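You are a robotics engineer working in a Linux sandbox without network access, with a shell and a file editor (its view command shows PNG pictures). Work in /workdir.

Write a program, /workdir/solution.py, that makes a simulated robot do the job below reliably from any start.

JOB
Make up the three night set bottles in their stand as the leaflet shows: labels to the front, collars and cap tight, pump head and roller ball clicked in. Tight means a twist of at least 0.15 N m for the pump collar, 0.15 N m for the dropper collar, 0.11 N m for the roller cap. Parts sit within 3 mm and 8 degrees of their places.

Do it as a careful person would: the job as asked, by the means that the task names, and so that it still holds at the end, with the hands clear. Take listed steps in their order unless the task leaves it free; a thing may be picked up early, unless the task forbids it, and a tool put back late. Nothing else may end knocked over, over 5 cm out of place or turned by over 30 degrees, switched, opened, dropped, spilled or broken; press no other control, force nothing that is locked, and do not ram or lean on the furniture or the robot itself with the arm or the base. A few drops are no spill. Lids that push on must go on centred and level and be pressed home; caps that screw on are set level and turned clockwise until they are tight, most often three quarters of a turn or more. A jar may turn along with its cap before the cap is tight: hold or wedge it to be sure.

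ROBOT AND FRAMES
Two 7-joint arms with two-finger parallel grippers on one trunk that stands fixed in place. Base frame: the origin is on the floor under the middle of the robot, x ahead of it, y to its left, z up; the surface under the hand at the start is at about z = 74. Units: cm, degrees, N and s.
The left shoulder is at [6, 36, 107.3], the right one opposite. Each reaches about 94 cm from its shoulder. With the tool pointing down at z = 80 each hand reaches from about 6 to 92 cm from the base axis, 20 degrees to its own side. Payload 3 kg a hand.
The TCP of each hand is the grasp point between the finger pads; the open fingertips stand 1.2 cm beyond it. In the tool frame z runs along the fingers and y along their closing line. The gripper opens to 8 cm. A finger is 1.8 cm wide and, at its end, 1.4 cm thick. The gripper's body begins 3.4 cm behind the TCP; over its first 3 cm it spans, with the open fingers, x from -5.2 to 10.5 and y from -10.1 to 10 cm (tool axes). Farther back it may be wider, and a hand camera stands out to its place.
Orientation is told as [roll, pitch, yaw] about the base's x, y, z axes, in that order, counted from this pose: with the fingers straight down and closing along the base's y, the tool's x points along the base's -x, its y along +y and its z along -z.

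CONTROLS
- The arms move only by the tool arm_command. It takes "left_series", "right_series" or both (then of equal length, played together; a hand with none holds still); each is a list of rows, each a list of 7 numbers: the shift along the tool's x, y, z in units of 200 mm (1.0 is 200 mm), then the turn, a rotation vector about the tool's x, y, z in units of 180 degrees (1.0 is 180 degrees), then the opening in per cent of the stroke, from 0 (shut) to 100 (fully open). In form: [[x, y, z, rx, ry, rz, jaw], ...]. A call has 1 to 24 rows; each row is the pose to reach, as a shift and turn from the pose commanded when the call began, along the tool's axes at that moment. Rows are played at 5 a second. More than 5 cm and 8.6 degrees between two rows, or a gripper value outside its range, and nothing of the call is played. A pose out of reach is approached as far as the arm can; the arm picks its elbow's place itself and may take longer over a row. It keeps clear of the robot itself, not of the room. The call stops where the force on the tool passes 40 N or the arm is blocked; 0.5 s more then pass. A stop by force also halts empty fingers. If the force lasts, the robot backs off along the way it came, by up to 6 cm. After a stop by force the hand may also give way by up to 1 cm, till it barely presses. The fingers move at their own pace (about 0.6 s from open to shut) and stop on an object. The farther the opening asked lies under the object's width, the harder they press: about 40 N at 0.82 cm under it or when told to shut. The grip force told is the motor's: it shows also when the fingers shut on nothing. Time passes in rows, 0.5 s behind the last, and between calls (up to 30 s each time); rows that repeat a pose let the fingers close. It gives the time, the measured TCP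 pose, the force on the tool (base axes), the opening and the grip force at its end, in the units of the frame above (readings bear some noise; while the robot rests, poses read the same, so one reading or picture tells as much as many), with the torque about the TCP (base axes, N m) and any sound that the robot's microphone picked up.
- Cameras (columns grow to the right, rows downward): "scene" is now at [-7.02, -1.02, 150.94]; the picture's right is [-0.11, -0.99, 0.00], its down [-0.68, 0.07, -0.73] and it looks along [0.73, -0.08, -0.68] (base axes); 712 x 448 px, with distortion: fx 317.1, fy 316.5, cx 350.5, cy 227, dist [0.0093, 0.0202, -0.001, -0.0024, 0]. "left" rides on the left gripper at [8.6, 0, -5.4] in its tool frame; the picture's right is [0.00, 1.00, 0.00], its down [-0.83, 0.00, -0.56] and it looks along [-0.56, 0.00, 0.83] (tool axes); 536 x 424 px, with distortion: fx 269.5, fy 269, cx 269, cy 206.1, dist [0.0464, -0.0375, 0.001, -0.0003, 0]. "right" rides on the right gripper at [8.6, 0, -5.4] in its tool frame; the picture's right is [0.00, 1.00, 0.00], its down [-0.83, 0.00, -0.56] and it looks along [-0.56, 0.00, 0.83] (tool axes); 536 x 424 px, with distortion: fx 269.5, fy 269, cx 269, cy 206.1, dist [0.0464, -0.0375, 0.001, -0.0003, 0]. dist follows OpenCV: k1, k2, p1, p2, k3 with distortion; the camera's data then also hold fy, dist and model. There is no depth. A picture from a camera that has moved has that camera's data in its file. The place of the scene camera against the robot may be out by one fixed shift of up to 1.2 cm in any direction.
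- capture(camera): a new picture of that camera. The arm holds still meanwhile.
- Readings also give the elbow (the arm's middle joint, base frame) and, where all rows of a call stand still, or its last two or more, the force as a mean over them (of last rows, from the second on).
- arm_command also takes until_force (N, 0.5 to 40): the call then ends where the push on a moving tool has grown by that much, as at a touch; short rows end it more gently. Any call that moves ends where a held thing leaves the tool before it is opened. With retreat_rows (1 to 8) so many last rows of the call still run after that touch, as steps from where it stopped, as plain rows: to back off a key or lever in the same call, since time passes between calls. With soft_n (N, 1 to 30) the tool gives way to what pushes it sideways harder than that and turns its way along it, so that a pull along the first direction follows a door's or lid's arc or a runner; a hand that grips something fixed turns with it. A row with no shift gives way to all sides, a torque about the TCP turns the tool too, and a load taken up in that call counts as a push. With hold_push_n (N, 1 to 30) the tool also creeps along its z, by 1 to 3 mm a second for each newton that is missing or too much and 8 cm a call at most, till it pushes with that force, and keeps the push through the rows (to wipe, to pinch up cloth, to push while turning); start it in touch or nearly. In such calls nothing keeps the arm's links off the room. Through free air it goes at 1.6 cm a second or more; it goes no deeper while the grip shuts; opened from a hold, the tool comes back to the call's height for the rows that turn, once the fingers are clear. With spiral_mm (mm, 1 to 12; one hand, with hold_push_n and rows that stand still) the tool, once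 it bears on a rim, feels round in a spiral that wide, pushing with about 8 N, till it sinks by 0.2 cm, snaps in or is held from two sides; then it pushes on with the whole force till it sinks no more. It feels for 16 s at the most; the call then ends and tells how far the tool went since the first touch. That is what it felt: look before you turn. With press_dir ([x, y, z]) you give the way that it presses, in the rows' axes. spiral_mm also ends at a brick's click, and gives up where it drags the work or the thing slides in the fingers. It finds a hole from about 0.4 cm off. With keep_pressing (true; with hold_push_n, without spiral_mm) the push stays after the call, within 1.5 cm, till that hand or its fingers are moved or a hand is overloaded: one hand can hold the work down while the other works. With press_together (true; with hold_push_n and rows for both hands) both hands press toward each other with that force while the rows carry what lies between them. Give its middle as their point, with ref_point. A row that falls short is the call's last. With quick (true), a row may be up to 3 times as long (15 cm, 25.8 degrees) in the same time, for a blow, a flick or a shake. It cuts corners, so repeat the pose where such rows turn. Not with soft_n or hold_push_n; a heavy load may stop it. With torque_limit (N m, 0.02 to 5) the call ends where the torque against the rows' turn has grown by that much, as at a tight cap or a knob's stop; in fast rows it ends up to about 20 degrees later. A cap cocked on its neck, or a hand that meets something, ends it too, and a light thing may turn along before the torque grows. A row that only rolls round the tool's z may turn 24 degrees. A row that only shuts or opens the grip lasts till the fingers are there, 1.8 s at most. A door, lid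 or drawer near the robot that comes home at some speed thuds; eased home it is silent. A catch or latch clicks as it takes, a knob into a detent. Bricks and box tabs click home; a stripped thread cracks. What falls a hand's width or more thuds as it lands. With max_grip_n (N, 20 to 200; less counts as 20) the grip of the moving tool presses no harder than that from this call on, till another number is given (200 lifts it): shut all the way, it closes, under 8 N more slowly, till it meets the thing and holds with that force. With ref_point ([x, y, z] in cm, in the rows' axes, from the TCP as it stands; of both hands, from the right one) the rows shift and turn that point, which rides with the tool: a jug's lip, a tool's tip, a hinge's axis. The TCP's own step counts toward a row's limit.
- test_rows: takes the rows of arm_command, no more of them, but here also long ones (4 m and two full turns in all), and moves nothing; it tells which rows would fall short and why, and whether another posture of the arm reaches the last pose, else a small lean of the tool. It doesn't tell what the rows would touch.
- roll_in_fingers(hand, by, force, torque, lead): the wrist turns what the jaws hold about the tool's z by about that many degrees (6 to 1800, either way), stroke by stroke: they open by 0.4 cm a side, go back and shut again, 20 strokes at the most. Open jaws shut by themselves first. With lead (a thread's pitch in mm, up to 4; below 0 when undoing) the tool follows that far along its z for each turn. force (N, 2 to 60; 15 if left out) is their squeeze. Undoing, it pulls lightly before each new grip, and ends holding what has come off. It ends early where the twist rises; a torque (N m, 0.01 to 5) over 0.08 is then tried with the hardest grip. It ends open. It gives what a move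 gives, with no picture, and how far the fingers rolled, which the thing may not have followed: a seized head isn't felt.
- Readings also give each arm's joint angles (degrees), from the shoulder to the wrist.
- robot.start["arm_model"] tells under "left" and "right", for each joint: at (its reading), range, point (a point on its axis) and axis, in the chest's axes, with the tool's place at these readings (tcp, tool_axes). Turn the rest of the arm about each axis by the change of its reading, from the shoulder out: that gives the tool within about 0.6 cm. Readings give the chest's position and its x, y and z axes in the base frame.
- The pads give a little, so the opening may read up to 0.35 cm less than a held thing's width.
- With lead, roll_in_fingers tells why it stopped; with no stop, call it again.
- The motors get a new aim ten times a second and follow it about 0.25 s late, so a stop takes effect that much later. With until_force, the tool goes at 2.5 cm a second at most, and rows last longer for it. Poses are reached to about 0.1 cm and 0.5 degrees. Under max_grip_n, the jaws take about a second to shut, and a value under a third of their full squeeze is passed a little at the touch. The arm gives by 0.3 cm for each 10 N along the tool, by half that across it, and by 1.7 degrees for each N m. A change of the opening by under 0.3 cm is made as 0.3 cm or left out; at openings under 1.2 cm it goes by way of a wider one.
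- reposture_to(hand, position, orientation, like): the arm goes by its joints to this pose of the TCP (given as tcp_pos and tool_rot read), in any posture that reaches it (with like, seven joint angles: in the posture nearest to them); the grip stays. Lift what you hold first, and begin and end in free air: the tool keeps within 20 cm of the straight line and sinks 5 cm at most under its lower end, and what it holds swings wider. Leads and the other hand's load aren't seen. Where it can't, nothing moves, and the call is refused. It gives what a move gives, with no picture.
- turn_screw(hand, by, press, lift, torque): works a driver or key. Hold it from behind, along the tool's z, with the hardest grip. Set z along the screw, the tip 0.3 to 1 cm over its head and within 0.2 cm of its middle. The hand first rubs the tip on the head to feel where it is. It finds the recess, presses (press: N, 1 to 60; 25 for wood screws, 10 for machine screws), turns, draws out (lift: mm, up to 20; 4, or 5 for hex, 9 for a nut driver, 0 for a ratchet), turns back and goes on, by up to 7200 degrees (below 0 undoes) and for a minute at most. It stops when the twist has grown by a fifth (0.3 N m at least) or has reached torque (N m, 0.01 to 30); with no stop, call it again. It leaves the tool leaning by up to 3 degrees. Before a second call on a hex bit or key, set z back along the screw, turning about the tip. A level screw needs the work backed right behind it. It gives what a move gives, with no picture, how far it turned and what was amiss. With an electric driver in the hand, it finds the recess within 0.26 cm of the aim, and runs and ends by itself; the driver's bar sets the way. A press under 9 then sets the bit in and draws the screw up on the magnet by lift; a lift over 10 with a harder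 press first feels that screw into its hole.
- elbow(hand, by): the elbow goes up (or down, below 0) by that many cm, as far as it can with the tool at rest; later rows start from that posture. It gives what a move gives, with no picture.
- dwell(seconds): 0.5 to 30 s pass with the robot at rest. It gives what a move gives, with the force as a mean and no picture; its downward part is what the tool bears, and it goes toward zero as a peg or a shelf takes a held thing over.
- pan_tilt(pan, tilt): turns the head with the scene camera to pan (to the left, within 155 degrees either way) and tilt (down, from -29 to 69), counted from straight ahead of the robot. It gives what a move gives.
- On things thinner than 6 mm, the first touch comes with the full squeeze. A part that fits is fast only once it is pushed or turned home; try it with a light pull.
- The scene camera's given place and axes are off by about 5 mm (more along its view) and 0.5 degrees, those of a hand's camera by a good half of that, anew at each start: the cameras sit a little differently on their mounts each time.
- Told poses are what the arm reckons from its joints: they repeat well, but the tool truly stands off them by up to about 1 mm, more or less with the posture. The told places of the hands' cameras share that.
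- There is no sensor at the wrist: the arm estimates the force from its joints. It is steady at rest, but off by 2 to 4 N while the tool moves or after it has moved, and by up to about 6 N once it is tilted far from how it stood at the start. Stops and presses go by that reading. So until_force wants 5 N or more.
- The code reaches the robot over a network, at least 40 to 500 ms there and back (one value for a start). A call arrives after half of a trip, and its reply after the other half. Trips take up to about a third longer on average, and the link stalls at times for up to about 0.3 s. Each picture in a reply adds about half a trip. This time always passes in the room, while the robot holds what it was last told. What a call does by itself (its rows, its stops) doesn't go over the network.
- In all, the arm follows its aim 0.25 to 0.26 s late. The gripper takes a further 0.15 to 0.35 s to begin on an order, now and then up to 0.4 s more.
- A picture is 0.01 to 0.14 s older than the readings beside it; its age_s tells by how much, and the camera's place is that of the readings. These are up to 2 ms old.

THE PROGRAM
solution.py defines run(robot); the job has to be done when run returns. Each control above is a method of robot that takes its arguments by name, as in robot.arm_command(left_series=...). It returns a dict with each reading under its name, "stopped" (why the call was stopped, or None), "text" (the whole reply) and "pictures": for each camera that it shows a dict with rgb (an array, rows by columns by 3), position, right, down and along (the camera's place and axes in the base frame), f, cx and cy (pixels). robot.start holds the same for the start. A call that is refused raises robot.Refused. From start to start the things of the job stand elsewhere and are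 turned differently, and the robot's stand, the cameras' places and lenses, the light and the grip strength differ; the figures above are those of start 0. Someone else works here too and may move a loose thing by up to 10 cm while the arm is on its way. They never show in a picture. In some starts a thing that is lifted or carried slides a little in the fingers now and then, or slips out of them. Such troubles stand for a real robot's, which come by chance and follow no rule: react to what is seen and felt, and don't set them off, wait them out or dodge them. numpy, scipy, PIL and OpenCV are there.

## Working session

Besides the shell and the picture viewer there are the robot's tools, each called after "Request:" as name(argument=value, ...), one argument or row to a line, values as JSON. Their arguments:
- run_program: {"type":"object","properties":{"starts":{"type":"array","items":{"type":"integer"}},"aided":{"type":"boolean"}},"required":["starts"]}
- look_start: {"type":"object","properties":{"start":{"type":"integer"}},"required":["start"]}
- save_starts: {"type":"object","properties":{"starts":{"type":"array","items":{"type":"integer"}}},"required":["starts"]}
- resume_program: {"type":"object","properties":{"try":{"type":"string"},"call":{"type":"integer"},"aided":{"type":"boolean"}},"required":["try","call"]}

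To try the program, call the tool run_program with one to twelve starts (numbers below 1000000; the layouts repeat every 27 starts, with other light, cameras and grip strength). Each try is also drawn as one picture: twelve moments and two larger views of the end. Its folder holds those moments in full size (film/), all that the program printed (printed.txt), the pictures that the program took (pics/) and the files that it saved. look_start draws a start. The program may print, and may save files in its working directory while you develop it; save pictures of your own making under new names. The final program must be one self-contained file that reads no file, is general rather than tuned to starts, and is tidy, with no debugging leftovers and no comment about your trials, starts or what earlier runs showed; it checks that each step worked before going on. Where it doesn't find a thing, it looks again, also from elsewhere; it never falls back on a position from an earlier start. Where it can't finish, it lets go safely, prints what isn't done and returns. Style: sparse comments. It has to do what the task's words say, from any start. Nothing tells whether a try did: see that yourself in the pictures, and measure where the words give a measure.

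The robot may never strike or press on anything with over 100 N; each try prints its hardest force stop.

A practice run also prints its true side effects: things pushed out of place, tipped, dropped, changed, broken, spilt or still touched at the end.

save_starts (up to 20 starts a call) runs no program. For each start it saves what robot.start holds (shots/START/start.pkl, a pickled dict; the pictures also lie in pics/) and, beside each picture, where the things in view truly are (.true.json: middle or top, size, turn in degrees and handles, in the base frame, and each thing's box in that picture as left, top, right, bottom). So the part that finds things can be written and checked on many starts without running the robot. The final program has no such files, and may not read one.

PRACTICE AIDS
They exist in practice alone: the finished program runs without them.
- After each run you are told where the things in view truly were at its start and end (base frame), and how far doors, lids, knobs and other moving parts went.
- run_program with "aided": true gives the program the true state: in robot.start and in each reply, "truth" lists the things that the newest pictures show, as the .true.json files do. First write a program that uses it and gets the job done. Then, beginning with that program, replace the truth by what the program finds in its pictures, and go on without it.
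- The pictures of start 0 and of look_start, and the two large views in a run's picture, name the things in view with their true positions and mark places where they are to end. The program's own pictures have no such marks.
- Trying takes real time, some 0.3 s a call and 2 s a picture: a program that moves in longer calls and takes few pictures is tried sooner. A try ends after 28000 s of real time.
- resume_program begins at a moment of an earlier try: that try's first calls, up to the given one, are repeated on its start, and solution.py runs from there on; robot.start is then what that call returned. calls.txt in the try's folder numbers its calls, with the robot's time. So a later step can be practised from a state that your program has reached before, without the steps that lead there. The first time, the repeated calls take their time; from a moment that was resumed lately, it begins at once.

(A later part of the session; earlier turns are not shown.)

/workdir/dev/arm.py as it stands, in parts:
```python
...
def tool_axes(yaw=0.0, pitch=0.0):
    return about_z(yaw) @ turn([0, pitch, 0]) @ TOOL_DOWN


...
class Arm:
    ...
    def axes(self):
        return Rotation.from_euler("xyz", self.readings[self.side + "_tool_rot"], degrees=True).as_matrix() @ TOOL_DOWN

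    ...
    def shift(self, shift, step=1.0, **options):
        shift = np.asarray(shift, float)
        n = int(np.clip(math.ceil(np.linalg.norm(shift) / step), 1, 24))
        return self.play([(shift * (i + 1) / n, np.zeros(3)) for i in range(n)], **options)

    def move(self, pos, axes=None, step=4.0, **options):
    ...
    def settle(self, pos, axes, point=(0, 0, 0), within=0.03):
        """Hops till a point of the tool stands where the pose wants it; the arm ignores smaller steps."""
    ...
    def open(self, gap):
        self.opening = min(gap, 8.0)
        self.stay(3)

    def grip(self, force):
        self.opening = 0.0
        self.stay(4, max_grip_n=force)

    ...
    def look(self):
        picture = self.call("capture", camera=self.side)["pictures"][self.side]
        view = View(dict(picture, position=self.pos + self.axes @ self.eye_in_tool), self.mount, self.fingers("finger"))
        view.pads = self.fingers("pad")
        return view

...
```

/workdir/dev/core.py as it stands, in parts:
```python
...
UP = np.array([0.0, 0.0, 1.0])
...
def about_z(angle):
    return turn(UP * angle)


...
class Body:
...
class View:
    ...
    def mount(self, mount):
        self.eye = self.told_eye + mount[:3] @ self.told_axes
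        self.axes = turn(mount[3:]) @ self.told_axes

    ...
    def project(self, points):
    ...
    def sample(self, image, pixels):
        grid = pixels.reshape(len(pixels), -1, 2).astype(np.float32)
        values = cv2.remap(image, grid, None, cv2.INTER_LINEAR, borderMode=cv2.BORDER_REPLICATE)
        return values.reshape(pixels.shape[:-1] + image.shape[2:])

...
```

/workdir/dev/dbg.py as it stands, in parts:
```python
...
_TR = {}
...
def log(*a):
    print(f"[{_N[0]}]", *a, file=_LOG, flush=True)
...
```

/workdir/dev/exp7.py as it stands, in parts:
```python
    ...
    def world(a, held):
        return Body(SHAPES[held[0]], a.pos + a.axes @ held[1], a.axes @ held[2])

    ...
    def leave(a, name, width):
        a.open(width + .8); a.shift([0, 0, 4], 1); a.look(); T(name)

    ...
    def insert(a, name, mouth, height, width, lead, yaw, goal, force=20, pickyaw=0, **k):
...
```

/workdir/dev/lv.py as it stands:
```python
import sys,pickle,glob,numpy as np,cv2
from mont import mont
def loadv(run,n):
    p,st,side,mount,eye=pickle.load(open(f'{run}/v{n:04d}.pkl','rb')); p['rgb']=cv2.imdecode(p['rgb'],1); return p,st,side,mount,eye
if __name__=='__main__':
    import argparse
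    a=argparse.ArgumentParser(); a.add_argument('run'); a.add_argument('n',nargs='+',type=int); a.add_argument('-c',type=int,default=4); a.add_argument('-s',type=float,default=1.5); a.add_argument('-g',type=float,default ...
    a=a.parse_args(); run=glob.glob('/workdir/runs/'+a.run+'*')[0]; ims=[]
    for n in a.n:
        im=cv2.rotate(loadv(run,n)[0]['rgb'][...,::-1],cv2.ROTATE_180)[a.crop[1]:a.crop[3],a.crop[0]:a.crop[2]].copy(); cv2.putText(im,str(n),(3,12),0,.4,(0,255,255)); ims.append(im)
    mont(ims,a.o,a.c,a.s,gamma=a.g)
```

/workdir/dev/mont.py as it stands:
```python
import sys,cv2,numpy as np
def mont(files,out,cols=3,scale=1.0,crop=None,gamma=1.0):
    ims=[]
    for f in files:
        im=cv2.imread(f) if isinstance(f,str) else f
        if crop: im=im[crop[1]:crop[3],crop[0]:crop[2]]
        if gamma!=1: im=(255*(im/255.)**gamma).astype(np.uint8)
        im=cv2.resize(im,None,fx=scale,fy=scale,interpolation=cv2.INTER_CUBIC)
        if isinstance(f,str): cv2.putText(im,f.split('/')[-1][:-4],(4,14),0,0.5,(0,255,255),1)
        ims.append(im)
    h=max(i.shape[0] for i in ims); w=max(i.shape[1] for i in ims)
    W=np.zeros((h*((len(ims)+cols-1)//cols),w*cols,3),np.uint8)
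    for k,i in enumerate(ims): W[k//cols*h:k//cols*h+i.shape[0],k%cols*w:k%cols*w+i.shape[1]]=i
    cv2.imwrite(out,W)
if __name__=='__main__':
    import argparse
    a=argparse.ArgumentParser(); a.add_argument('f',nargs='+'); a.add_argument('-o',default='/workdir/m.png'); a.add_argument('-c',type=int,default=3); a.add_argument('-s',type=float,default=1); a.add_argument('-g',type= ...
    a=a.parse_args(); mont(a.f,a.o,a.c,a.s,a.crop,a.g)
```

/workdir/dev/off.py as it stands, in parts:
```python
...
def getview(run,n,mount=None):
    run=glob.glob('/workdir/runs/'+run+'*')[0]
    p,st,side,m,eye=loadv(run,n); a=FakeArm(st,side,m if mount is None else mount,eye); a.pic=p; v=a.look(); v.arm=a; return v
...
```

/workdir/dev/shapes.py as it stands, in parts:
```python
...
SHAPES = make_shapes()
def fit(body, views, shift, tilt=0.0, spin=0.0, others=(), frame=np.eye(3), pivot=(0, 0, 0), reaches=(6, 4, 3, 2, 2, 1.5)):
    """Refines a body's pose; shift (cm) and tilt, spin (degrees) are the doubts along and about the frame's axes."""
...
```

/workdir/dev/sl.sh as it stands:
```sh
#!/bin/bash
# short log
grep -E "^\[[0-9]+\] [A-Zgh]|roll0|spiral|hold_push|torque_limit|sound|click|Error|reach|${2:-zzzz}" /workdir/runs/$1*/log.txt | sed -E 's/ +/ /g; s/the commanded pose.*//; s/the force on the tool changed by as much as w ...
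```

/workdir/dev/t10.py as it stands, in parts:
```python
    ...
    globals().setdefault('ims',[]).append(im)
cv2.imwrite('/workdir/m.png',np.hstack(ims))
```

Request:
resume_program(
  try="011_start3",
  call=128,
  aided=true,
)

```text
start 3: the program ran to its end; ended at 459 s after 195 calls; force stops 0; side effects: none; picture: runs/021_start3/film.png
truly, at the start (base frame, cm): bottle stand middle [72.9, 4.2, 75.4], turned -94.0 degrees; lotion bottle middle [76.0, 34.5, 79.4], turned -76.0 degrees; serum bottle middle [77.2, -14.7, 78.4], turned -104.0 degrees; eye gel bottle middle [76.0, 24.0, 78.0], turned -102.0 degrees; pump stem middle [76.5, 41.0, 79.8], turned -90.0 degrees; dropper pipette middle [79.5, -31.5, 79.2], turned -84.0 degrees; pump collar middle [69.0, 37.0, 75.3], turned -90.0 degrees; pump head middle [69.2, 27.8, 75.3], turned -20.0 degrees; dropper collar middle [70.6, -18.9, 75.3], turned -84.0 degrees; roller ball middle [72.6, -32.3, 75.7], turned -84.0 degrees; roller cap middle [75.2, -24.5, 76.0], turned -84.0 degrees; left serum tray middle [73.0, 31.5, 78.2], turned -90.0 degrees; right serum tray middle [75.0, -22.5, 77.3], turned -84.0 degrees
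truly, at the end (base frame, cm): bottle stand middle [72.9, 4.2, 75.4], turned -94.0 degrees; lotion bottle middle [73.4, 10.6, 79.8], turned -94.0 degrees; serum bottle middle [72.9, 4.2, 78.8], turned -94.0 degrees; eye gel bottle middle [72.5, -1.8, 78.4], turned -94.0 degrees; pump stem middle [72.9, 4.2, 80.4], turned -79.0 degrees; dropper pipette middle [72.4, -1.8, 80.6], turned 4.0 degrees; pump collar middle [69.0, 37.0, 75.3], turned -90.0 degrees; pump head middle [69.2, 27.8, 75.3], turned -20.0 degrees; dropper collar middle [70.6, -18.9, 75.3], turned -84.0 degrees; roller ball middle [72.6, -32.3, 75.7], turned -84.0 degrees; roller cap middle [75.2, -24.5, 76.0], turned -84.0 degrees; left serum tray middle [73.0, 31.5, 78.2], turned -90.0 degrees; right serum tray middle [75.0, -22.5, 77.3], turned -84.0 degrees
```

```bash
cd /workdir/dev; ./sl.sh 021 | cut -c1-170
```

```text
[5] POKE [0 0] [73.52 10.52 87.24] True [73.5, 10.5, 83.1] [77.9, 88.3] 0 bottle [73.4, 10.5, 79.8] 0
[10] POKE [0.07 0. ] [73.52 10.55 87.23] True [73.5, 10.5, 83.1] [77.9, 88.3] 0 bottle [73.4, 10.5, 79.8] 0
[15] POKE [0.04 0.06] [73.51 10.58 87.25] True [73.5, 10.6, 83.1] [77.9, 88.3] 0 bottle [73.4, 10.6, 79.8] 0
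[20] POKE [-0.03 0.06] [73.48 10.55 87.22] True [73.5, 10.5, 83.1] [77.9, 88.3] 0 bottle [73.4, 10.6, 79.8] 0
[31] POKE [-0.07 0. ] [73.45 10.53 87.23] True [73.4, 10.5, 83.1] [77.9, 88.3] 0 bottle [73.3, 10.5, 79.8] 0
[39] POKE [-0.04 -0.06] [73.47 10.51 87.25] True [73.4, 10.5, 83.1] [77.9, 88.3] 0 bottle [73.3, 10.5, 79.8] 0
[42] POKE [ 0.04 -0.06] [73.51 10.52 87.22] True [73.5, 10.5, 83.1] [77.9, 88.3] 0 bottle [73.4, 10.5, 79.8] 0
[49] POKE [0.14 0. ] [73.6 10.5 87.23] True [73.6, 10.5, 83.1] [77.9, 88.3] 1 bottle [73.4, 10.5, 79.8] 0
[59] POKE [0.11 0.08] [73.61 10.56 87.25] True [73.5, 10.6, 83.1] [77.9, 88.3] 1 bottle [73.4, 10.5, 79.8] 0
[62] POKE [0.04 0.13] [73.47 10.68 87.25] True [73.4, 10.7, 83.1] [77.9, 88.4] 1 bottle [73.3, 10.6, 79.8] 1
[66] POKE [-0.04 0.13] [73.47 10.6 87.22] True [73.4, 10.6, 83.1] [77.9, 88.3] 1 bottle [73.3, 10.6, 79.8] 0
[69] POKE [-0.11 0.08] [73.41 10.61 87.24] True [73.4, 10.6, 83.1] [77.9, 88.3] 0 bottle [73.3, 10.6, 79.8] 0
[72] POKE [-0.14 0. ] [73.38 10.52 87.25] True [73.3, 10.5, 83.1] [77.9, 88.3] 1 bottle [73.3, 10.5, 79.8] 1
[80] POKE [-0.11 -0.08] [73.38 10.49 87.23] True [73.4, 10.5, 83.1] [77.9, 88.3] 0 bottle [73.3, 10.5, 79.8] 1
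[83] POKE [-0.04 -0.13] [73.4 10.48 87.25] True [73.4, 10.5, 83.1] [77.9, 88.3] 0 bottle [73.3, 10.5, 79.8] 1
[88] POKE [ 0.04 -0.13] [73.51 10.49 87.24] True [73.5, 10.5, 83.1] [77.9, 88.3] 0 bottle [73.4, 10.5, 79.8] 0
[93] POKE [ 0.11 -0.08] [73.52 10.49 87.24] True [73.5, 10.5, 83.1] [77.9, 88.3] 0 bottle [73.4, 10.5, 79.8] 0
[98] POKE [0.21 0. ] [73.66 10.53 87.25] True [73.6, 10.5, 83.1] [77.9, 88.3] 1 bottle [73.5, 10.6, 79.8] 1
[104] POKE [0.15 0.15] [73.61 10.64 87.25] True [73.6, 10.6, 83.1] [77.9, 88.3] 0 bottle [73.5, 10.6, 79.8] 0
[112] POKE [0. 0.21] [73.5 10.74 87.24] True [73.5, 10.7, 83.1] [77.9, 88.3] 0 bottle [73.4, 10.7, 79.8] 1
[116] POKE [-0.15 0.15] [73.27 10.67 87.3 ] True [73.3, 10.7, 83.2] [78.0, 88.4] 0 bottle [73.3, 10.6, 79.8] 1
[120] POKE [-0.21 0. ] [73.24 10.56 87.27] True [73.2, 10.5, 83.2] [78.0, 88.4] 0 bottle [73.2, 10.5, 79.8] 2
[125] POKE [-0.15 -0.15] [73.3 10.47 87.28] True [73.3, 10.5, 83.1] [77.9, 88.4] 0 bottle [73.3, 10.5, 79.8] 1
[129] POKE [-0. -0.21] [73.5 10.31 87.27] True [73.5, 10.3, 83.2] [78.0, 88.4] 0 bottle [73.4, 10.4, 79.9] 2
[133] POKE [ 0.15 -0.15] [73.6 10.44 87.28] True [73.6, 10.4, 83.1] [77.9, 88.3] 0 bottle [73.5, 10.5, 79.8] 1
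[139] POKE ('rim', (0, 0.96)) [73.43 11.49 94.11] True [73.4, 11.5, 90.0] [84.8, 95.2] 0 bottle [73.4, 10.6, 79.8] 0
[148] POKE ('rim', (0, -0.96)) [73.48 9.57 94.1 ] True [73.5, 9.6, 90.0] [84.8, 95.2] 0 bottle [73.4, 10.6, 79.8] 0
[155] POKE ('rim', (0.96, 0)) [74.4 10.53 94.1 ] True [74.4, 10.6, 90.0] [84.8, 95.2] 0 bottle [73.4, 10.6, 79.8] 0
[163] POKE serum [72.99 4.18 84.5 ] False [73.0, 4.2, 80.4] [75.2, 85.6] 0 bottle [73.4, 10.6, 79.8] 0
[166] TRUE pump stem [72.9, 4.2, 80.4] [75.2, 85.6] -79.0 0
[173] PICK pipette share 0.8137314915657043 [ 79.563 -31.543 80.618] d [ 0.063 -0.043 0.038] -83.99999999999997
[178] grasp [-0.013 -0.045 1.772]
[183] HELD pipette moved [-0.063 -0.005 -0.078] [-0.1 3.8 0. ] score 0.7 0.73 gap 1.19
[186] hover miss [ 0.021 -0.001 0.219]
[188] DOWN pipette left 0.03
[189] DOWN pipette left 0.03
[190] TRUE pipette [72.5, -1.7, 80.6] [76.0, 85.2] 4.0 0
[193] TRUE pipette [72.4, -1.8, 80.6] [76.0, 85.2] 4.0 0
```

```bash
cd /workdir/dev; cat head5.py > exp7.py; cat >> exp7.py <<'E'
    a = L; sy = stand[a].yaw + 90; a.opening = 0
    a.shift([0, 0, .5]); a.settle(np.array([73.47, 10.55, 87.5]), a.axes); a.grip(40)
    A = tool_axes(sy); S = stand[a]
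    a.move([*a.pos[:2], 96], A, 1)
    P = np.array([76.5, 41.0, 82.4 + 9.3 + .5]); a.move([*P[:2], 96], A); a.move(P, A); a.settle(P, A); a.shift([0, 0, -8.2], .35, until_force=8); leave(a, "pump stem", 1.2)
    a.opening = 8; a.move([*a.pos[:2], 100])
    A = tool_axes(sy, 33)
    log("along", A @ np.array([-.56, 0, .83]))
    for at, H, hs in ((-6.4, 10.8, (10, 7, 5)), (0, 8.8, (10, 7)), (6, 8.0, (10, 7))):
        c = S.world((at, 0, H)); e = A @ (a.eye_in_tool + a.mount[:3] @ np.array([[0, 1, 0], [-.83, 0, -.56], [-.56, 0, .83]]))
        a.move(c + UP * 20 - e, A)
        for h in hs:
            for d in ((0, 0), (.8, 0), (-.8, 0)) if h == 7 else ((0, 0),):
                a.move(c + UP * h - e + (*d, 0), A, 2); a.look(); log("SHOT", at, h, d)
        a.move(c + UP * 20 - e, A)
E
./build.sh core.py shapes.py arm.py calib.py dbg.py exp7.py; python3 -c "
PARTS=['core.py','shapes.py','arm.py']
exec(open('off.py').read())
for p in (33,-33): A=tool_axes(0,p); print(p, A@np.array([-.56,0,.83]), A@np.array([8.6,0,-5.4]))"
```

```text
33 [ 0.018  0.    -1.001] [-4.272  0.     9.213]
-33 [ 0.922  0.    -0.391] [-10.154   0.     -0.155]
```

Request:
resume_program(
  try="011_start3",
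  call=128,
  aided=true,
)

```text
start 3: the program ran to its end; ended at 240 s after 45 calls; force stops 0; side effects: none; picture: runs/022_start3/film.png
truly, at the start (base frame, cm): bottle stand middle [72.9, 4.2, 75.4], turned -94.0 degrees; lotion bottle middle [76.0, 34.5, 79.4], turned -76.0 degrees; serum bottle middle [77.2, -14.7, 78.4], turned -104.0 degrees; eye gel bottle middle [76.0, 24.0, 78.0], turned -102.0 degrees; pump stem middle [76.5, 41.0, 79.8], turned -90.0 degrees; dropper pipette middle [79.5, -31.5, 79.2], turned -84.0 degrees; pump collar middle [69.0, 37.0, 75.3], turned -90.0 degrees; pump head middle [69.2, 27.8, 75.3], turned -20.0 degrees; dropper collar middle [70.6, -18.9, 75.3], turned -84.0 degrees; roller ball middle [72.6, -32.3, 75.7], turned -84.0 degrees; roller cap middle [75.2, -24.5, 76.0], turned -84.0 degrees; left serum tray middle [73.0, 31.5, 78.2], turned -90.0 degrees; right serum tray middle [75.0, -22.5, 77.3], turned -84.0 degrees
truly, at the end (base frame, cm): bottle stand middle [72.9, 4.2, 75.4], turned -94.0 degrees; lotion bottle middle [73.4, 10.6, 79.8], turned -95.0 degrees; serum bottle middle [72.9, 4.2, 78.8], turned -94.0 degrees; eye gel bottle middle [72.5, -1.8, 78.4], turned -94.0 degrees; dropper pipette middle [79.5, -31.5, 79.2], turned -84.0 degrees; pump collar middle [69.0, 37.0, 75.3], turned -90.0 degrees; pump head middle [69.2, 27.8, 75.3], turned -20.0 degrees; dropper collar middle [70.6, -18.9, 75.3], turned -84.0 degrees; roller ball middle [72.6, -32.3, 75.7], turned -84.0 degrees; roller cap middle [75.2, -24.5, 76.0], turned -84.0 degrees; left serum tray middle [73.0, 31.5, 78.2], turned -90.0 degrees; night set leaflet middle [105.0, 15.0, 87.3], turned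 -88.0 degrees; right serum tray middle [75.0, -22.5, 77.3], turned -84.0 degrees
```

```bash
cd /workdir/dev; ./sl.sh 022 | cut -c1-170
```

```text
[12] TRUE pump stem [76.5, 41.0, 79.8] [74.6, 85.0] -76.0 0
[14] 223s l arm_11 p[77.08 22.82 97.12] r[0.1, 19.5, -4.5] F[-1.4, 1.2, 0.7] Tz-0.09 g7.97/0.1 left hand out of reach, approached as far as the arm can: row 7 (row 7: the
[15] 223s l arm_12 p[77.04 22.52 96.91] r[0.1, 19.6, -4.5] F[-0.1, -0.1, 0.0] Tz-0.14 g7.97/0.1 left hand out of reach, approached as far as the arm can: row 1 (row 1: th
[16] SHOT -6.4 10 (0, 0)
[17] 224s l arm_13 p[77.01 22.37 96.63] r[0.1, 19.6, -4.5] F[-0.2, 1.5, 0.0] Tz-0.17 g7.97/0.0 left hand out of reach, approached as far as the arm can: row 1 (row 1: the
[18] SHOT -6.4 7 (0, 0)
[19] 225s l arm_13 p[76.88 22.18 96.33] r[0.0, 20.0, -4.5] F[-1.1, -0.2, 3.9] Tz-0.08 g7.97/0.0 left hand out of reach, approached as far as the arm can: row 1 (row 1: th
[20] SHOT -6.4 7 (0.8, 0)
[21] 226s l arm_13 p[76.84 21.83 95.93] r[0.0, 20.2, -4.5] F[-1.3, -0.6, 1.6] Tz-0.09 g7.97/0.1 left hand out of reach, approached as far as the arm can: row 1 (row 1: th
[22] SHOT -6.4 7 (-0.8, 0)
[23] 227s l arm_13 p[76.69 21.66 95.65] r[-0.1, 20.6, -4.0] F[-1.6, -1.2, 1.1] Tz-0.12 g7.97/0.1 left hand out of reach, approached as far as the arm can: row 1 (row 1: t
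[24] SHOT -6.4 5 (0, 0)
[25] 228s l arm_4 p[76.68 21.55 95.63] r[-0.1, 20.6, -4.1] F[-0.1, 0.3, -0.8] Tz0.05 g7.97/0.1 left hand out of reach, approached as far as the arm can: row 1 (row 1: the
[26] 228s l arm_6 p[76.54 21.3 95.53] r[-0.1, 20.8, -4.1] F[-1.9, 0.5, 0.3] Tz-0.07 g7.97/0.2 left hand out of reach, approached as far as the arm can: row 1 (row 1: the 
[27] 229s l arm_14 p[76.49 21.04 95.34] r[-0.1, 20.9, -4.1] F[-0.6, 1.7, 4.1] Tz-0.04 g7.97/0.1 left hand out of reach, approached as far as the arm can: row 1 (row 1: th
[28] SHOT 0 10 (0, 0)
[29] 230s l arm_15 p[76.37 20.84 95.14] r[-0.2, 21.3, -4.1] F[0.7, 1.3, 0.8] Tz-0.27 g7.97/0.1 left hand out of reach, approached as far as the arm can: row 1 (row 1: the
[30] SHOT 0 7 (0, 0)
[31] 231s l arm_15 p[76.25 20.58 94.9 ] r[-0.2, 21.3, -4.1] F[-1.9, -1.4, 1.0] Tz-0.01 g7.97/0.0 left hand out of reach, approached as far as the arm can: row 1 (row 1: t
[32] SHOT 0 7 (0.8, 0)
[33] 232s l arm_15 p[76.03 19.82 94.06] r[-0.2, 21.9, -4.1] F[-0.3, -1.6, 1.7] Tz-0.14 g7.97/0.0 left hand out of reach, approached as far as the arm can: row 2 (row 2: t
[34] SHOT 0 7 (-0.8, 0)
[35] 233s l arm_6 p[76. 19.7 94.08] r[-0.2, 22.0, -4.1] F[-0.2, -2.2, 1.4] Tz-0.12 g7.97/0.1 left hand out of reach, approached as far as the arm can: row 1 (row 1: the a
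[36] 234s l arm_8 p[75.95 19.46 93.97] r[-0.2, 21.9, -4.2] F[-0.5, -1.3, 2.4] Tz-0.2 g7.97/0.1 left hand out of reach, approached as far as the arm can: row 1 (row 1: the
[37] 234s l arm_16 p[75.88 19.17 93.85] r[-0.3, 22.1, -4.2] F[0.7, 0.9, 0.8] Tz0.06 g7.97/0.1 left hand out of reach, approached as far as the arm can: row 1 (row 1: the 
[38] SHOT 6 10 (0, 0)
[39] 236s l arm_17 p[75.78 18.98 93.73] r[-0.2, 22.3, -4.1] F[0.3, -1.2, 2.4] Tz0.01 g7.97/0.0 left hand out of reach, approached as far as the arm can: row 1 (row 1: the
[40] SHOT 6 7 (0, 0)
[41] 237s l arm_17 p[75.62 18.55 93.58] r[-0.2, 22.4, -4.2] F[-1.1, -1.2, 1.5] Tz-0.12 g7.97/0.0 left hand out of reach, approached as far as the arm can: row 1 (row 1: t
[42] SHOT 6 7 (0.8, 0)
[43] 239s l arm_17 p[75.57 18.51 93.17] r[-0.2, 22.6, -4.2] F[0.7, 0.6, 1.2] Tz0.01 g7.97/0.1 left hand out of reach, approached as far as the arm can: row 1 (row 1: the 
[44] SHOT 6 7 (-0.8, 0)
[45] 240s l arm_7 p[75.55 18.27 93.2 ] r[-0.2, 22.6, -4.2] F[-0.2, -1.1, 2.2] Tz-0.04 g7.97/0.1 left hand out of reach, approached as far as the arm can: row 1 (row 1: th
```

```bash
cd /workdir/dev; sed -i 's/A = tool_axes(sy, 33)/a.move([66, 20, 102], tool_axes(-90)); a.move([66, 20, 102], tool_axes(sy - 180)); A = tool_axes(sy - 180, 33)/' exp7.py; ./build.sh core.py shapes.py arm.py calib.py dbg.py exp7.py
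```

```text
(no output)
```

Request:
resume_program(
  try="011_start3",
  call=128,
  aided=true,
)

```text
start 3: the program ran to its end; ended at 253 s after 47 calls; force stops 0; side effects: none; picture: runs/023_start3/film.png
truly, at the start (base frame, cm): bottle stand middle [72.9, 4.2, 75.4], turned -94.0 degrees; lotion bottle middle [76.0, 34.5, 79.4], turned -76.0 degrees; serum bottle middle [77.2, -14.7, 78.4], turned -104.0 degrees; eye gel bottle middle [76.0, 24.0, 78.0], turned -102.0 degrees; pump stem middle [76.5, 41.0, 79.8], turned -90.0 degrees; dropper pipette middle [79.5, -31.5, 79.2], turned -84.0 degrees; pump collar middle [69.0, 37.0, 75.3], turned -90.0 degrees; pump head middle [69.2, 27.8, 75.3], turned -20.0 degrees; dropper collar middle [70.6, -18.9, 75.3], turned -84.0 degrees; roller ball middle [72.6, -32.3, 75.7], turned -84.0 degrees; roller cap middle [75.2, -24.5, 76.0], turned -84.0 degrees; left serum tray middle [73.0, 31.5, 78.2], turned -90.0 degrees; right serum tray middle [75.0, -22.5, 77.3], turned -84.0 degrees
truly, at the end (base frame, cm): bottle stand middle [72.9, 4.2, 75.4], turned -94.0 degrees; lotion bottle middle [73.4, 10.6, 79.8], turned -95.0 degrees; serum bottle middle [72.9, 4.2, 78.8], turned -94.0 degrees; eye gel bottle middle [72.5, -1.8, 78.4], turned -94.0 degrees; dropper pipette middle [79.5, -31.5, 79.2], turned -84.0 degrees; pump collar middle [69.0, 37.0, 75.3], turned -90.0 degrees; pump head middle [69.2, 27.8, 75.3], turned -20.0 degrees; dropper collar middle [70.6, -18.9, 75.3], turned -84.0 degrees; roller ball middle [72.6, -32.3, 75.7], turned -84.0 degrees; roller cap middle [75.2, -24.5, 76.0], turned -84.0 degrees; right serum tray middle [75.0, -22.5,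 77.3], turned -84.0 degrees; left serum tray middle [73.0, 31.5, 78.2], turned -90.0 degrees; night set leaflet middle [105.0, 15.0, 87.3], turned -88.0 degrees
```

```bash
cd /workdir/dev; ./sl.sh 023 | cut -c1-170
```

```text
[12] TRUE pump stem [76.5, 41.0, 79.8] [74.6, 85.0] -76.0 0
[18] SHOT -6.4 10 (0, 0)
[20] SHOT -6.4 7 (0, 0)
[22] SHOT -6.4 7 (0.8, 0)
[24] SHOT -6.4 7 (-0.8, 0)
[26] SHOT -6.4 5 (0, 0)
[30] SHOT 0 10 (0, 0)
[32] SHOT 0 7 (0, 0)
[34] SHOT 0 7 (0.8, 0)
[36] SHOT 0 7 (-0.8, 0)
[40] SHOT 6 10 (0, 0)
[42] SHOT 6 7 (0, 0)
[44] SHOT 6 7 (0.8, 0)
[46] SHOT 6 7 (-0.8, 0)
```

```bash
cd /workdir/dev; cat > t11.py <<'E'
PARTS=['core.py','shapes.py','arm.py']
exec(open('off.py').read())
S=Body(SHAPES["stand"], [72.92, 4.178, 74.012], about_z(-94.346))
ims=[]
for n,at,H in [(18,-6.4,10.8),(20,-6.4,10.8),(22,-6.4,10.8),(24,-6.4,10.8),(26,-6.4,10.8),(30,0,8.8),(32,0,8.8),(34,0,8.8),(40,6,8),(42,6,8)]:
    v=getview('023',n); c=S.world((at,0,H)); t=np.linspace(-1.4,1.4,280)
    P=c+np.stack([-t[:,None]+0*t,-t+0*t[:,None],np.zeros((280,280))],-1)
    im=v.sample(v.rgb,v.project(P))[...,::-1].astype(float)
    im=(255*np.clip(im/np.percentile(im,97),0,1)**.5).astype(np.uint8).copy()
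    cv2.putText(im,f"{n} {np.round(v.eye-c,1)}",(3,12),0,.45,(0,255,255)); ims.append(im)
mont(ims,'/workdir/m.png',5,1)
E
python3 t11.py
```

```text
(no output)
```

View /workdir/m.png

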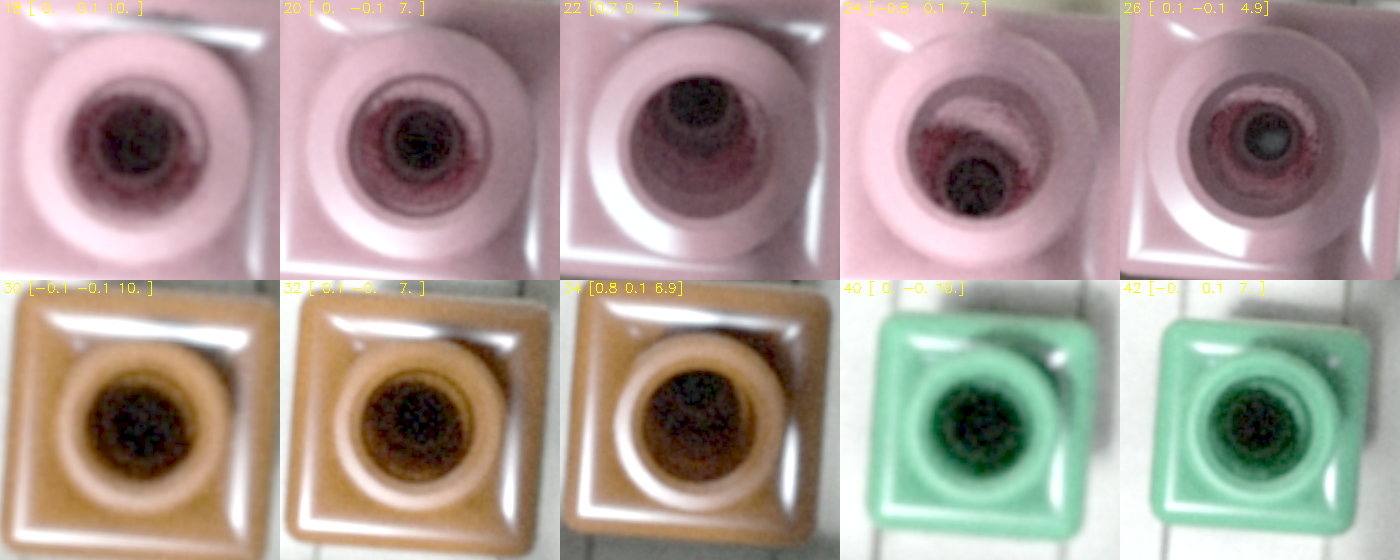

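```bash
cd /workdir/dev; cat > t11.py <<'E'
PARTS=['core.py','shapes.py','arm.py']
exec(open('off.py').read())
S=Body(SHAPES["stand"], [72.92, 4.178, 74.012], about_z(-94.346))
ims=[]
for n,at,H in [(20,-6.4,10.8),(22,-6.4,10.8),(24,-6.4,10.8),(26,-6.4,10.8),(32,0,8.8),(34,0,8.8)]:
    v=getview('023',n); c=S.world((at,0,H)); t=np.linspace(-.9,.9,450)
    P=c+np.stack([-t[:,None]+0*t,-t+0*t[:,None],np.zeros((450,450))],-1)
    im=cv2.remap(cv2.GaussianBlur(v.rgb.astype(np.float32),(0,0),.5),v.project(P).astype(np.float32),None,cv2.INTER_CUBIC)[...,::-1]
    im=(255*np.clip(im/np.percentile(im,60),0,1)**.6).astype(np.uint8).copy()
    cv2.putText(im,f"{n} {np.round(v.eye-c,2)}",(3,12),0,.45,(0,255,255)); ims.append(im)
mont(ims,'/workdir/m.png',3,1)
E
python3 t11.py
```

```text
(no output)
```

View /workdir/m.png

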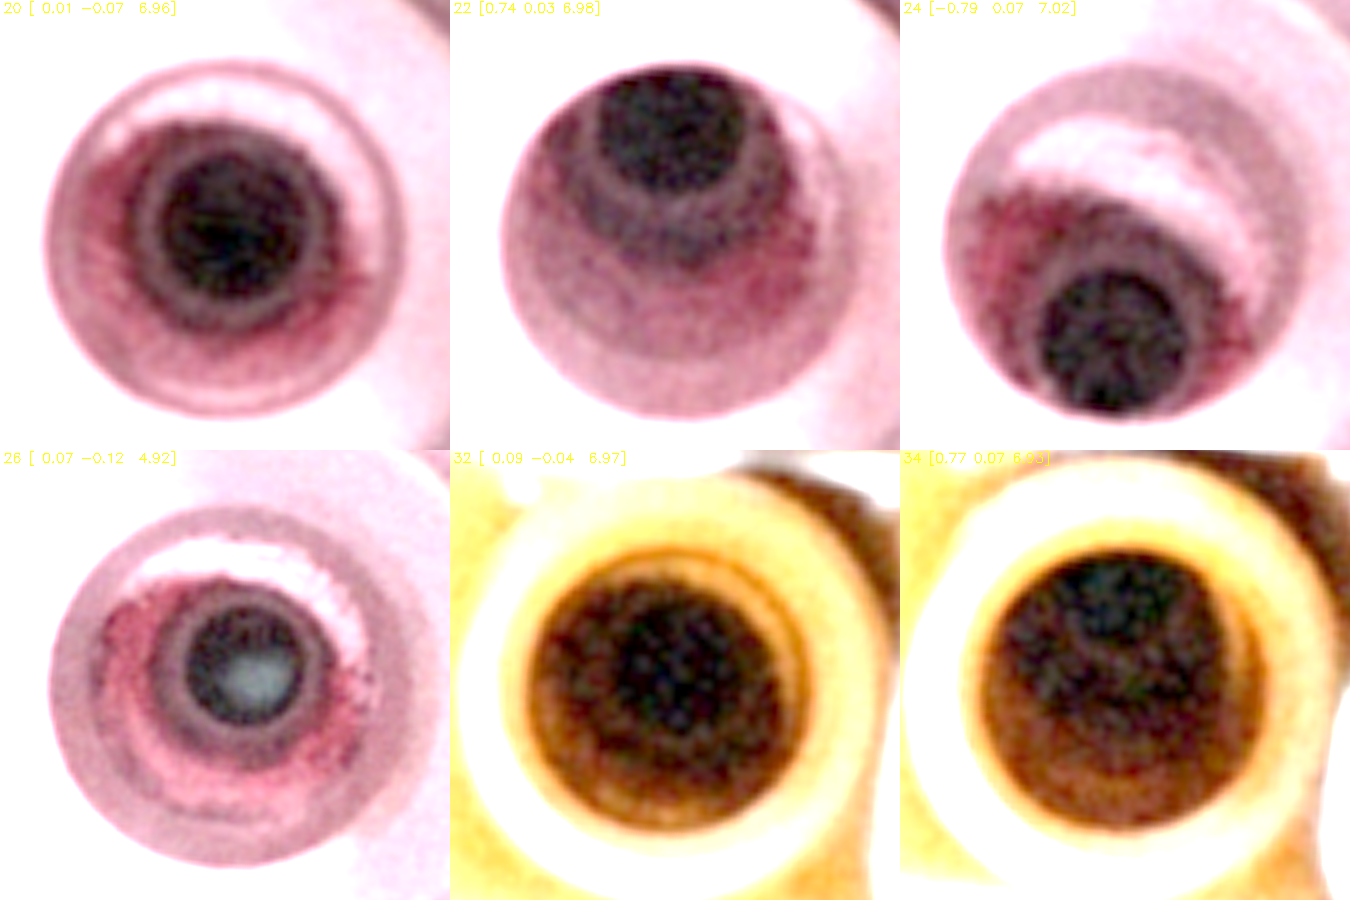

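```bash
cd /workdir; ls runs/002*/ runs/002*/pics runs/004*/pics runs/005*/pics pics | head -120; ls *.png runs/00[24]*/*.png
```

```text
pics:

runs/002_start1/:
pics

runs/002_start1/pics:
000_left.json
000_left.png
000_right.json
000_right.png
000_scene.json
000_scene.png

runs/004_start22/pics:
000_left.json
000_left.png
000_right.json
000_right.png
000_scene.json
000_scene.png
002_left.json
002_left.png
004_left.json
004_left.png
007_left.json
007_left.png
009_left.json
009_left.png
011_left.json
011_left.png
013_left.json
013_left.png
016_left.json
016_left.png
018_left.json
018_left.png
020_left.json
020_left.png
022_left.json
022_left.png

runs/005_start12/pics:
000_left.json
000_left.png
000_right.json
000_right.png
000_scene.json
000_scene.png
003_left.json
003_left.png
006_left.json
006_left.png
008_left.json
008_left.png
010_left.json
010_left.png
013_left.json
013_left.png
015_left.json
015_left.png
017_left.json
017_left.png
020_left.json
020_left.png
022_left.json
022_left.png
024_left.json
024_left.png
027_left.json
027_left.png
031_right.json
031_right.png
033_right.json
033_right.png
035_right.json
035_right.png
038_right.json
038_right.png
040_right.json
040_right.png
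042_right.json
042_right.png
045_right.json
045_right.png
m.png
m2.png
m3.png
runs/004_start22/a0.png
runs/004_start22/film.png
runs/004_start22/l101_-9.png
runs/004_start22/l101_13.png
runs/004_start22/l101_2.png
runs/004_start22/l86_-9.png
runs/004_start22/l86_13.png
runs/004_start22/l86_2.png
runs/004_start22/l93_-9.png
runs/004_start22/l93_13.png
runs/004_start22/l93_2.png
```

```bash
cd /workdir; python3 dev/mont.py runs/004_start22/l*.png -c 3 -s 0.9 -g .7
```

```text
(no output)
```

View /workdir/m.png

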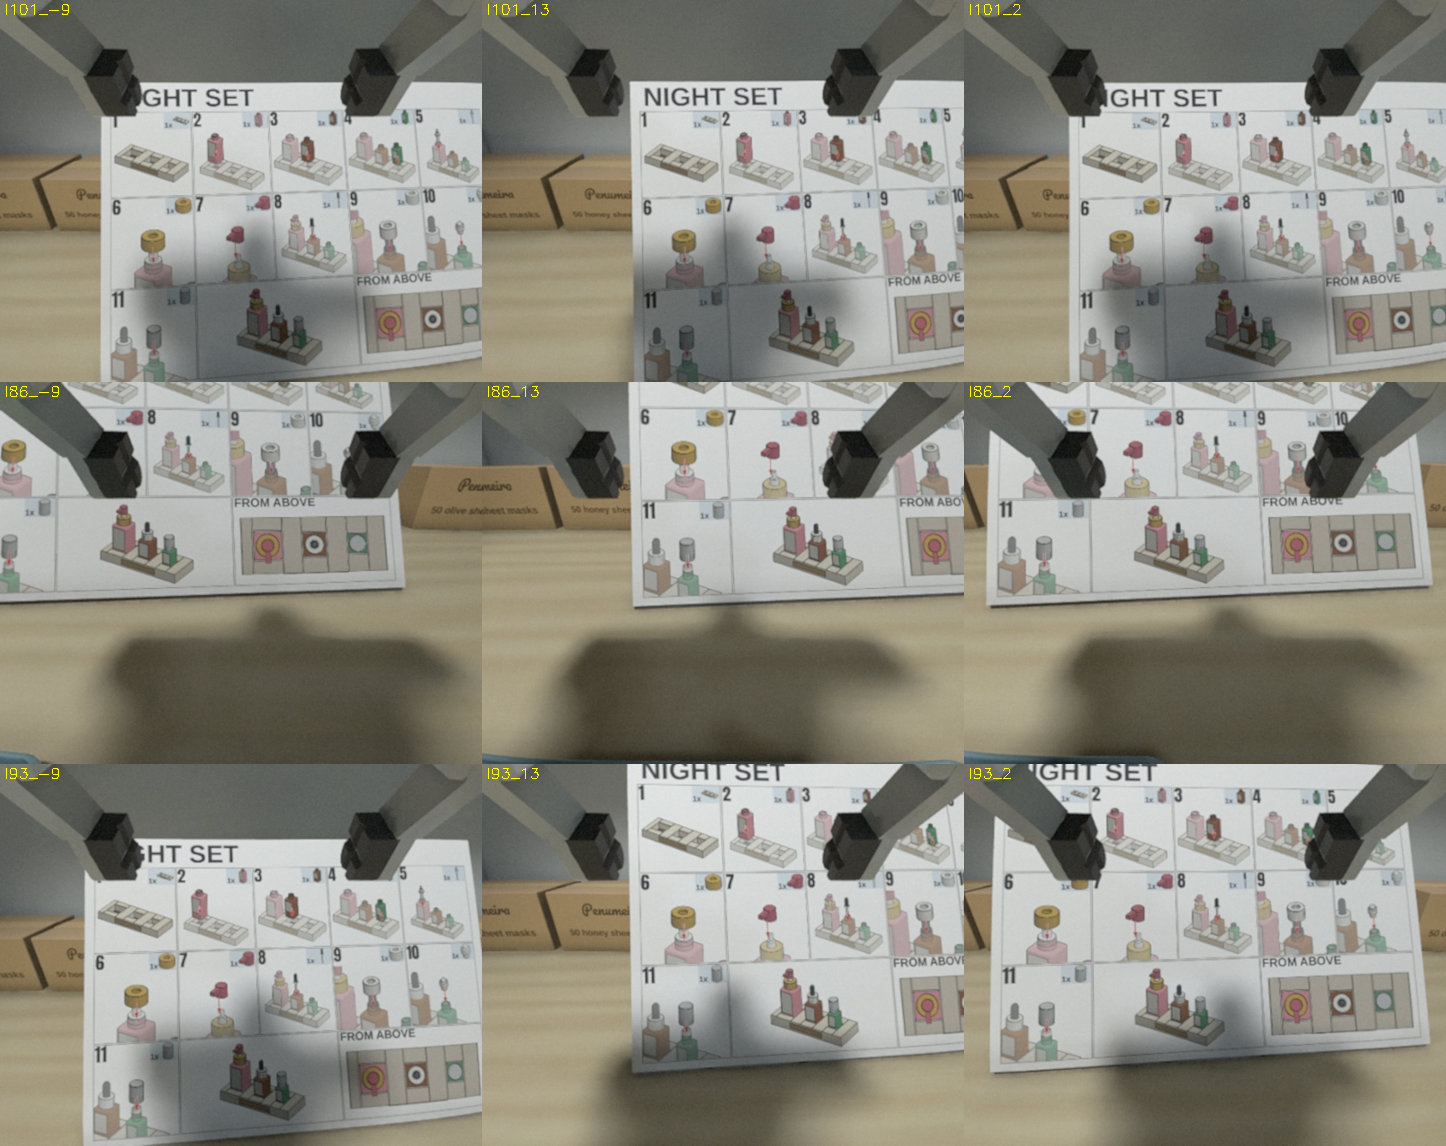

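```bash
cd /workdir; python3 - <<'E'
import cv2,numpy as np,sys
sys.path.insert(0,'dev'); from mont import mont
a=cv2.imread('runs/004_start22/l93_13.png'); b=cv2.imread('runs/004_start22/l86_13.png'); c=cv2.imread('runs/004_start22/l101_-9.png')
ims=[a[150:230,180:370],b[130:230,310:430],c[125:215,455:536]]
ims=[cv2.resize(i,None,fx=7,fy=7,interpolation=cv2.INTER_CUBIC) for i in ims]
W=np.zeros((1260,1410,3),np.uint8); W[:560,:1330]=ims[0]; W[560:,:840]=ims[1]; W[560:1190,840:840+567]=ims[2]
cv2.imwrite('m.png',(255*np.clip(W/200.,0,1)).astype(np.uint8))
E
```

```text
(no output)
```

View /workdir/m.png

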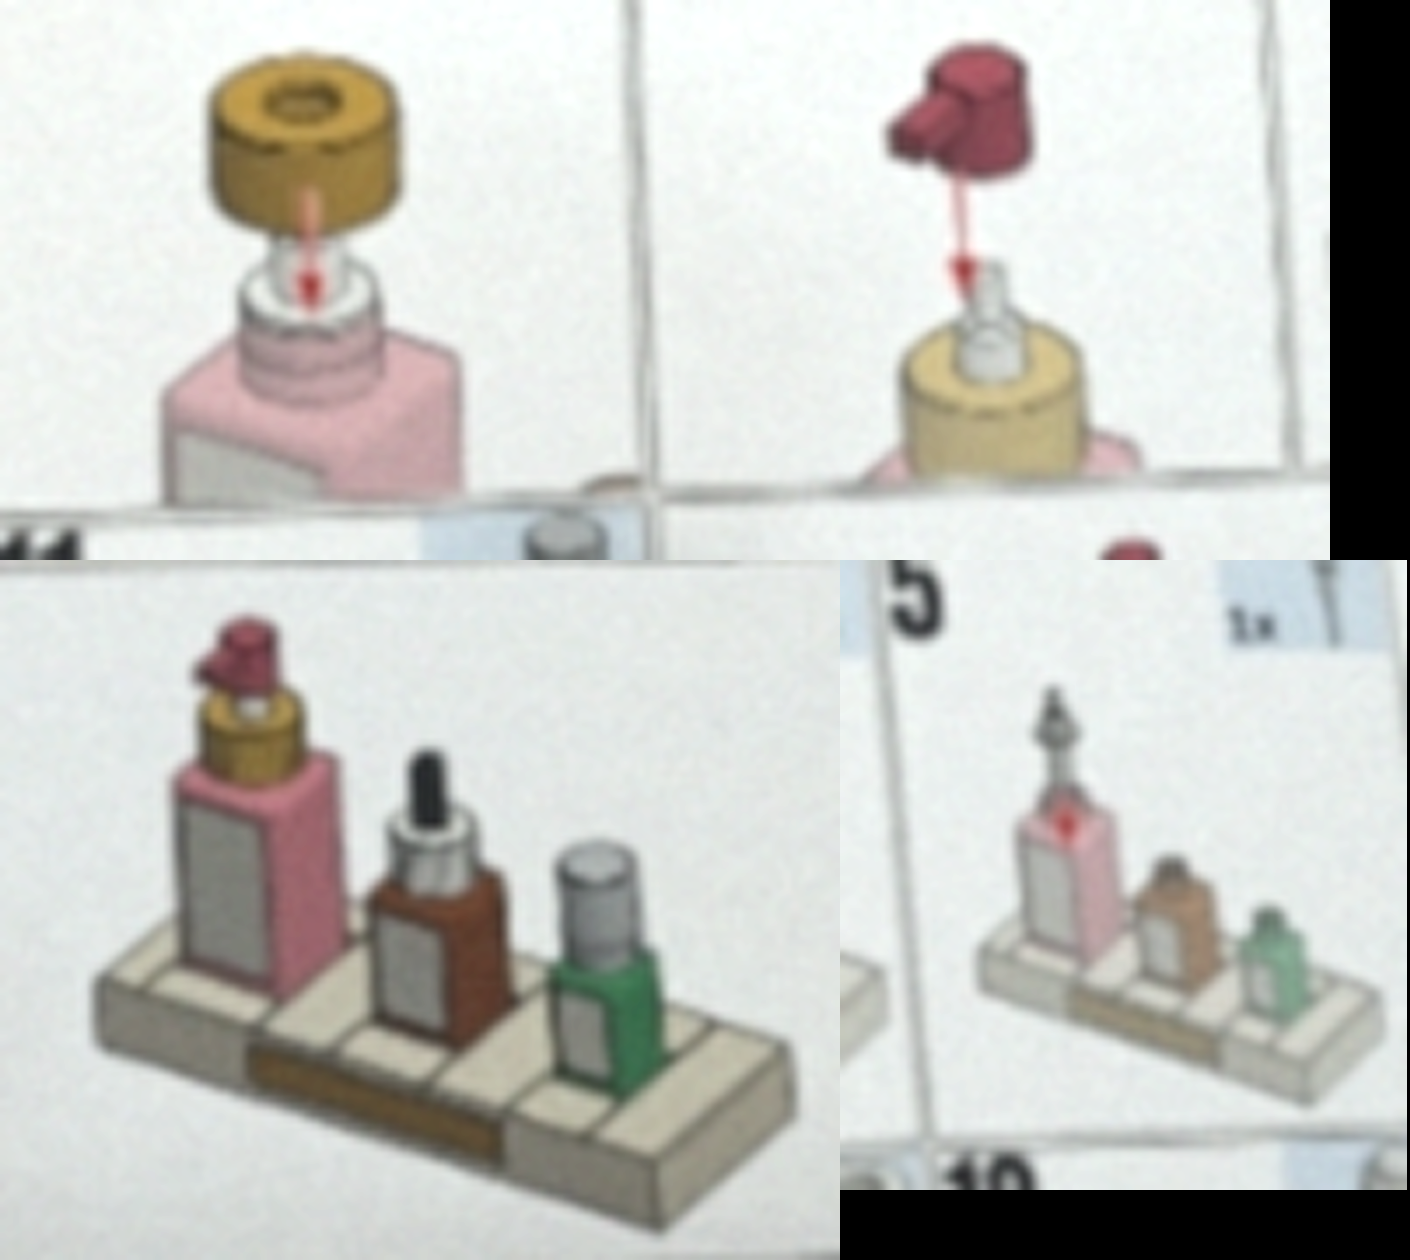

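```bash
cd /workdir/dev; cat head5.py > exp7.py; cat >> exp7.py <<'E'
    a = L; sy = stand[a].yaw + 90; a.opening = 0
    a.shift([0, 0, .5]); a.settle(np.array([73.47, 10.55, 87.5]), a.axes); a.grip(60)
    A = tool_axes(sy); S = stand[a]; C = np.array([73.42, 10.55, 0]); Y = A[:, 1]
    b = placed["lotion bottle"]
    def see(tag):
        v = a.look(); b.pos = S.world((-6.4, 0, .8)); b.axes = S.axes.copy(); s2 = Body(S.shape, S.pos, S.axes)
        fit(s2, [v], (.1, .1, 0), 0, .3, [b], reaches=(3, 2, 2, 1.5))
        sh = fit(b, [v], (.1, .1, 0), 2, 1, [S], pivot=(0, 0, 1), reaches=(4, 3, 2, 2, 1.5))
        t = _TR["pump stem"]
        log("PLAY", tag, "tcp", round((a.pos - C) @ Y, 2), "depth", round(84.8 + 9.32 - a.pos[2], 2), "mouth", round((b.world((0, 0, 10)) - C) @ Y, 3), "foot", round((b.pos - C) @ Y, 3), "stand", round((s2.pos - S.pos) @ Y, 3), "F", a.force, "tilt", t["tilt"], _TR["lotion bottle"]["tilt"])
    for depth in (6.3, 5.6, 4.5, 3, 2.2, 1.6, .8):
        P = C + UP * (84.8 + 9.32 - depth)
        a.move(P, A, 1); see((depth, 0))
        for sgn in (1, -1):
            for off in ((.15, .3) if depth > 5 else (.3, .45, .6)):
                a.move(P + Y * sgn * off, A); see((depth, sgn * off))
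            a.move(P, A)
E
./build.sh core.py shapes.py arm.py calib.py dbg.py exp7.py
```

```text
(no output)
```

Request:
resume_program(
  try="011_start3",
  call=128,
  aided=true,
)

```text
start 3: the program ran to its end; ended at 254 s after 107 calls; force stops 0; side effects: lotion engine is still touched; picture: runs/024_start3/film.png
truly, at the start (base frame, cm): bottle stand middle [72.9, 4.2, 75.4], turned -94.0 degrees; lotion bottle middle [76.0, 34.5, 79.4], turned -76.0 degrees; serum bottle middle [77.2, -14.7, 78.4], turned -104.0 degrees; eye gel bottle middle [76.0, 24.0, 78.0], turned -102.0 degrees; pump stem middle [76.5, 41.0, 79.8], turned -90.0 degrees; dropper pipette middle [79.5, -31.5, 79.2], turned -84.0 degrees; pump collar middle [69.0, 37.0, 75.3], turned -90.0 degrees; pump head middle [69.2, 27.8, 75.3], turned -20.0 degrees; dropper collar middle [70.6, -18.9, 75.3], turned -84.0 degrees; roller ball middle [72.6, -32.3, 75.7], turned -84.0 degrees; roller cap middle [75.2, -24.5, 76.0], turned -84.0 degrees; left serum tray middle [73.0, 31.5, 78.2], turned -90.0 degrees; right serum tray middle [75.0, -22.5, 77.3], turned -84.0 degrees
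truly, at the end (base frame, cm): bottle stand middle [72.9, 4.2, 75.4], turned -94.0 degrees; lotion bottle middle [73.3, 10.6, 79.8], turned -94.0 degrees; serum bottle middle [72.9, 4.2, 78.8], turned -94.0 degrees; eye gel bottle middle [72.5, -1.8, 78.4], turned -94.0 degrees; pump stem middle [73.4, 10.5, 89.3], turned -76.0 degrees; dropper pipette middle [79.5, -31.5, 79.2], turned -84.0 degrees; pump collar middle [69.0, 37.0, 75.3], turned -90.0 degrees; pump head middle [69.2, 27.8, 75.3], turned -20.0 degrees; dropper collar middle [70.6, -18.9, 75.3], turned -84.0 degrees; roller ball middle [72.6, -32.3, 75.7], turned -84.0 degrees; roller cap middle [75.2, -24.5, 76.0], turned -84.0 degrees; left serum tray middle [73.0, 31.5, 78.2], turned -90.0 degrees; night set leaflet middle [105.0, 15.0, 87.3], turned -88.0 degrees; right serum tray middle [75.0, -22.5, 77.3], turned -84.0 degrees
```

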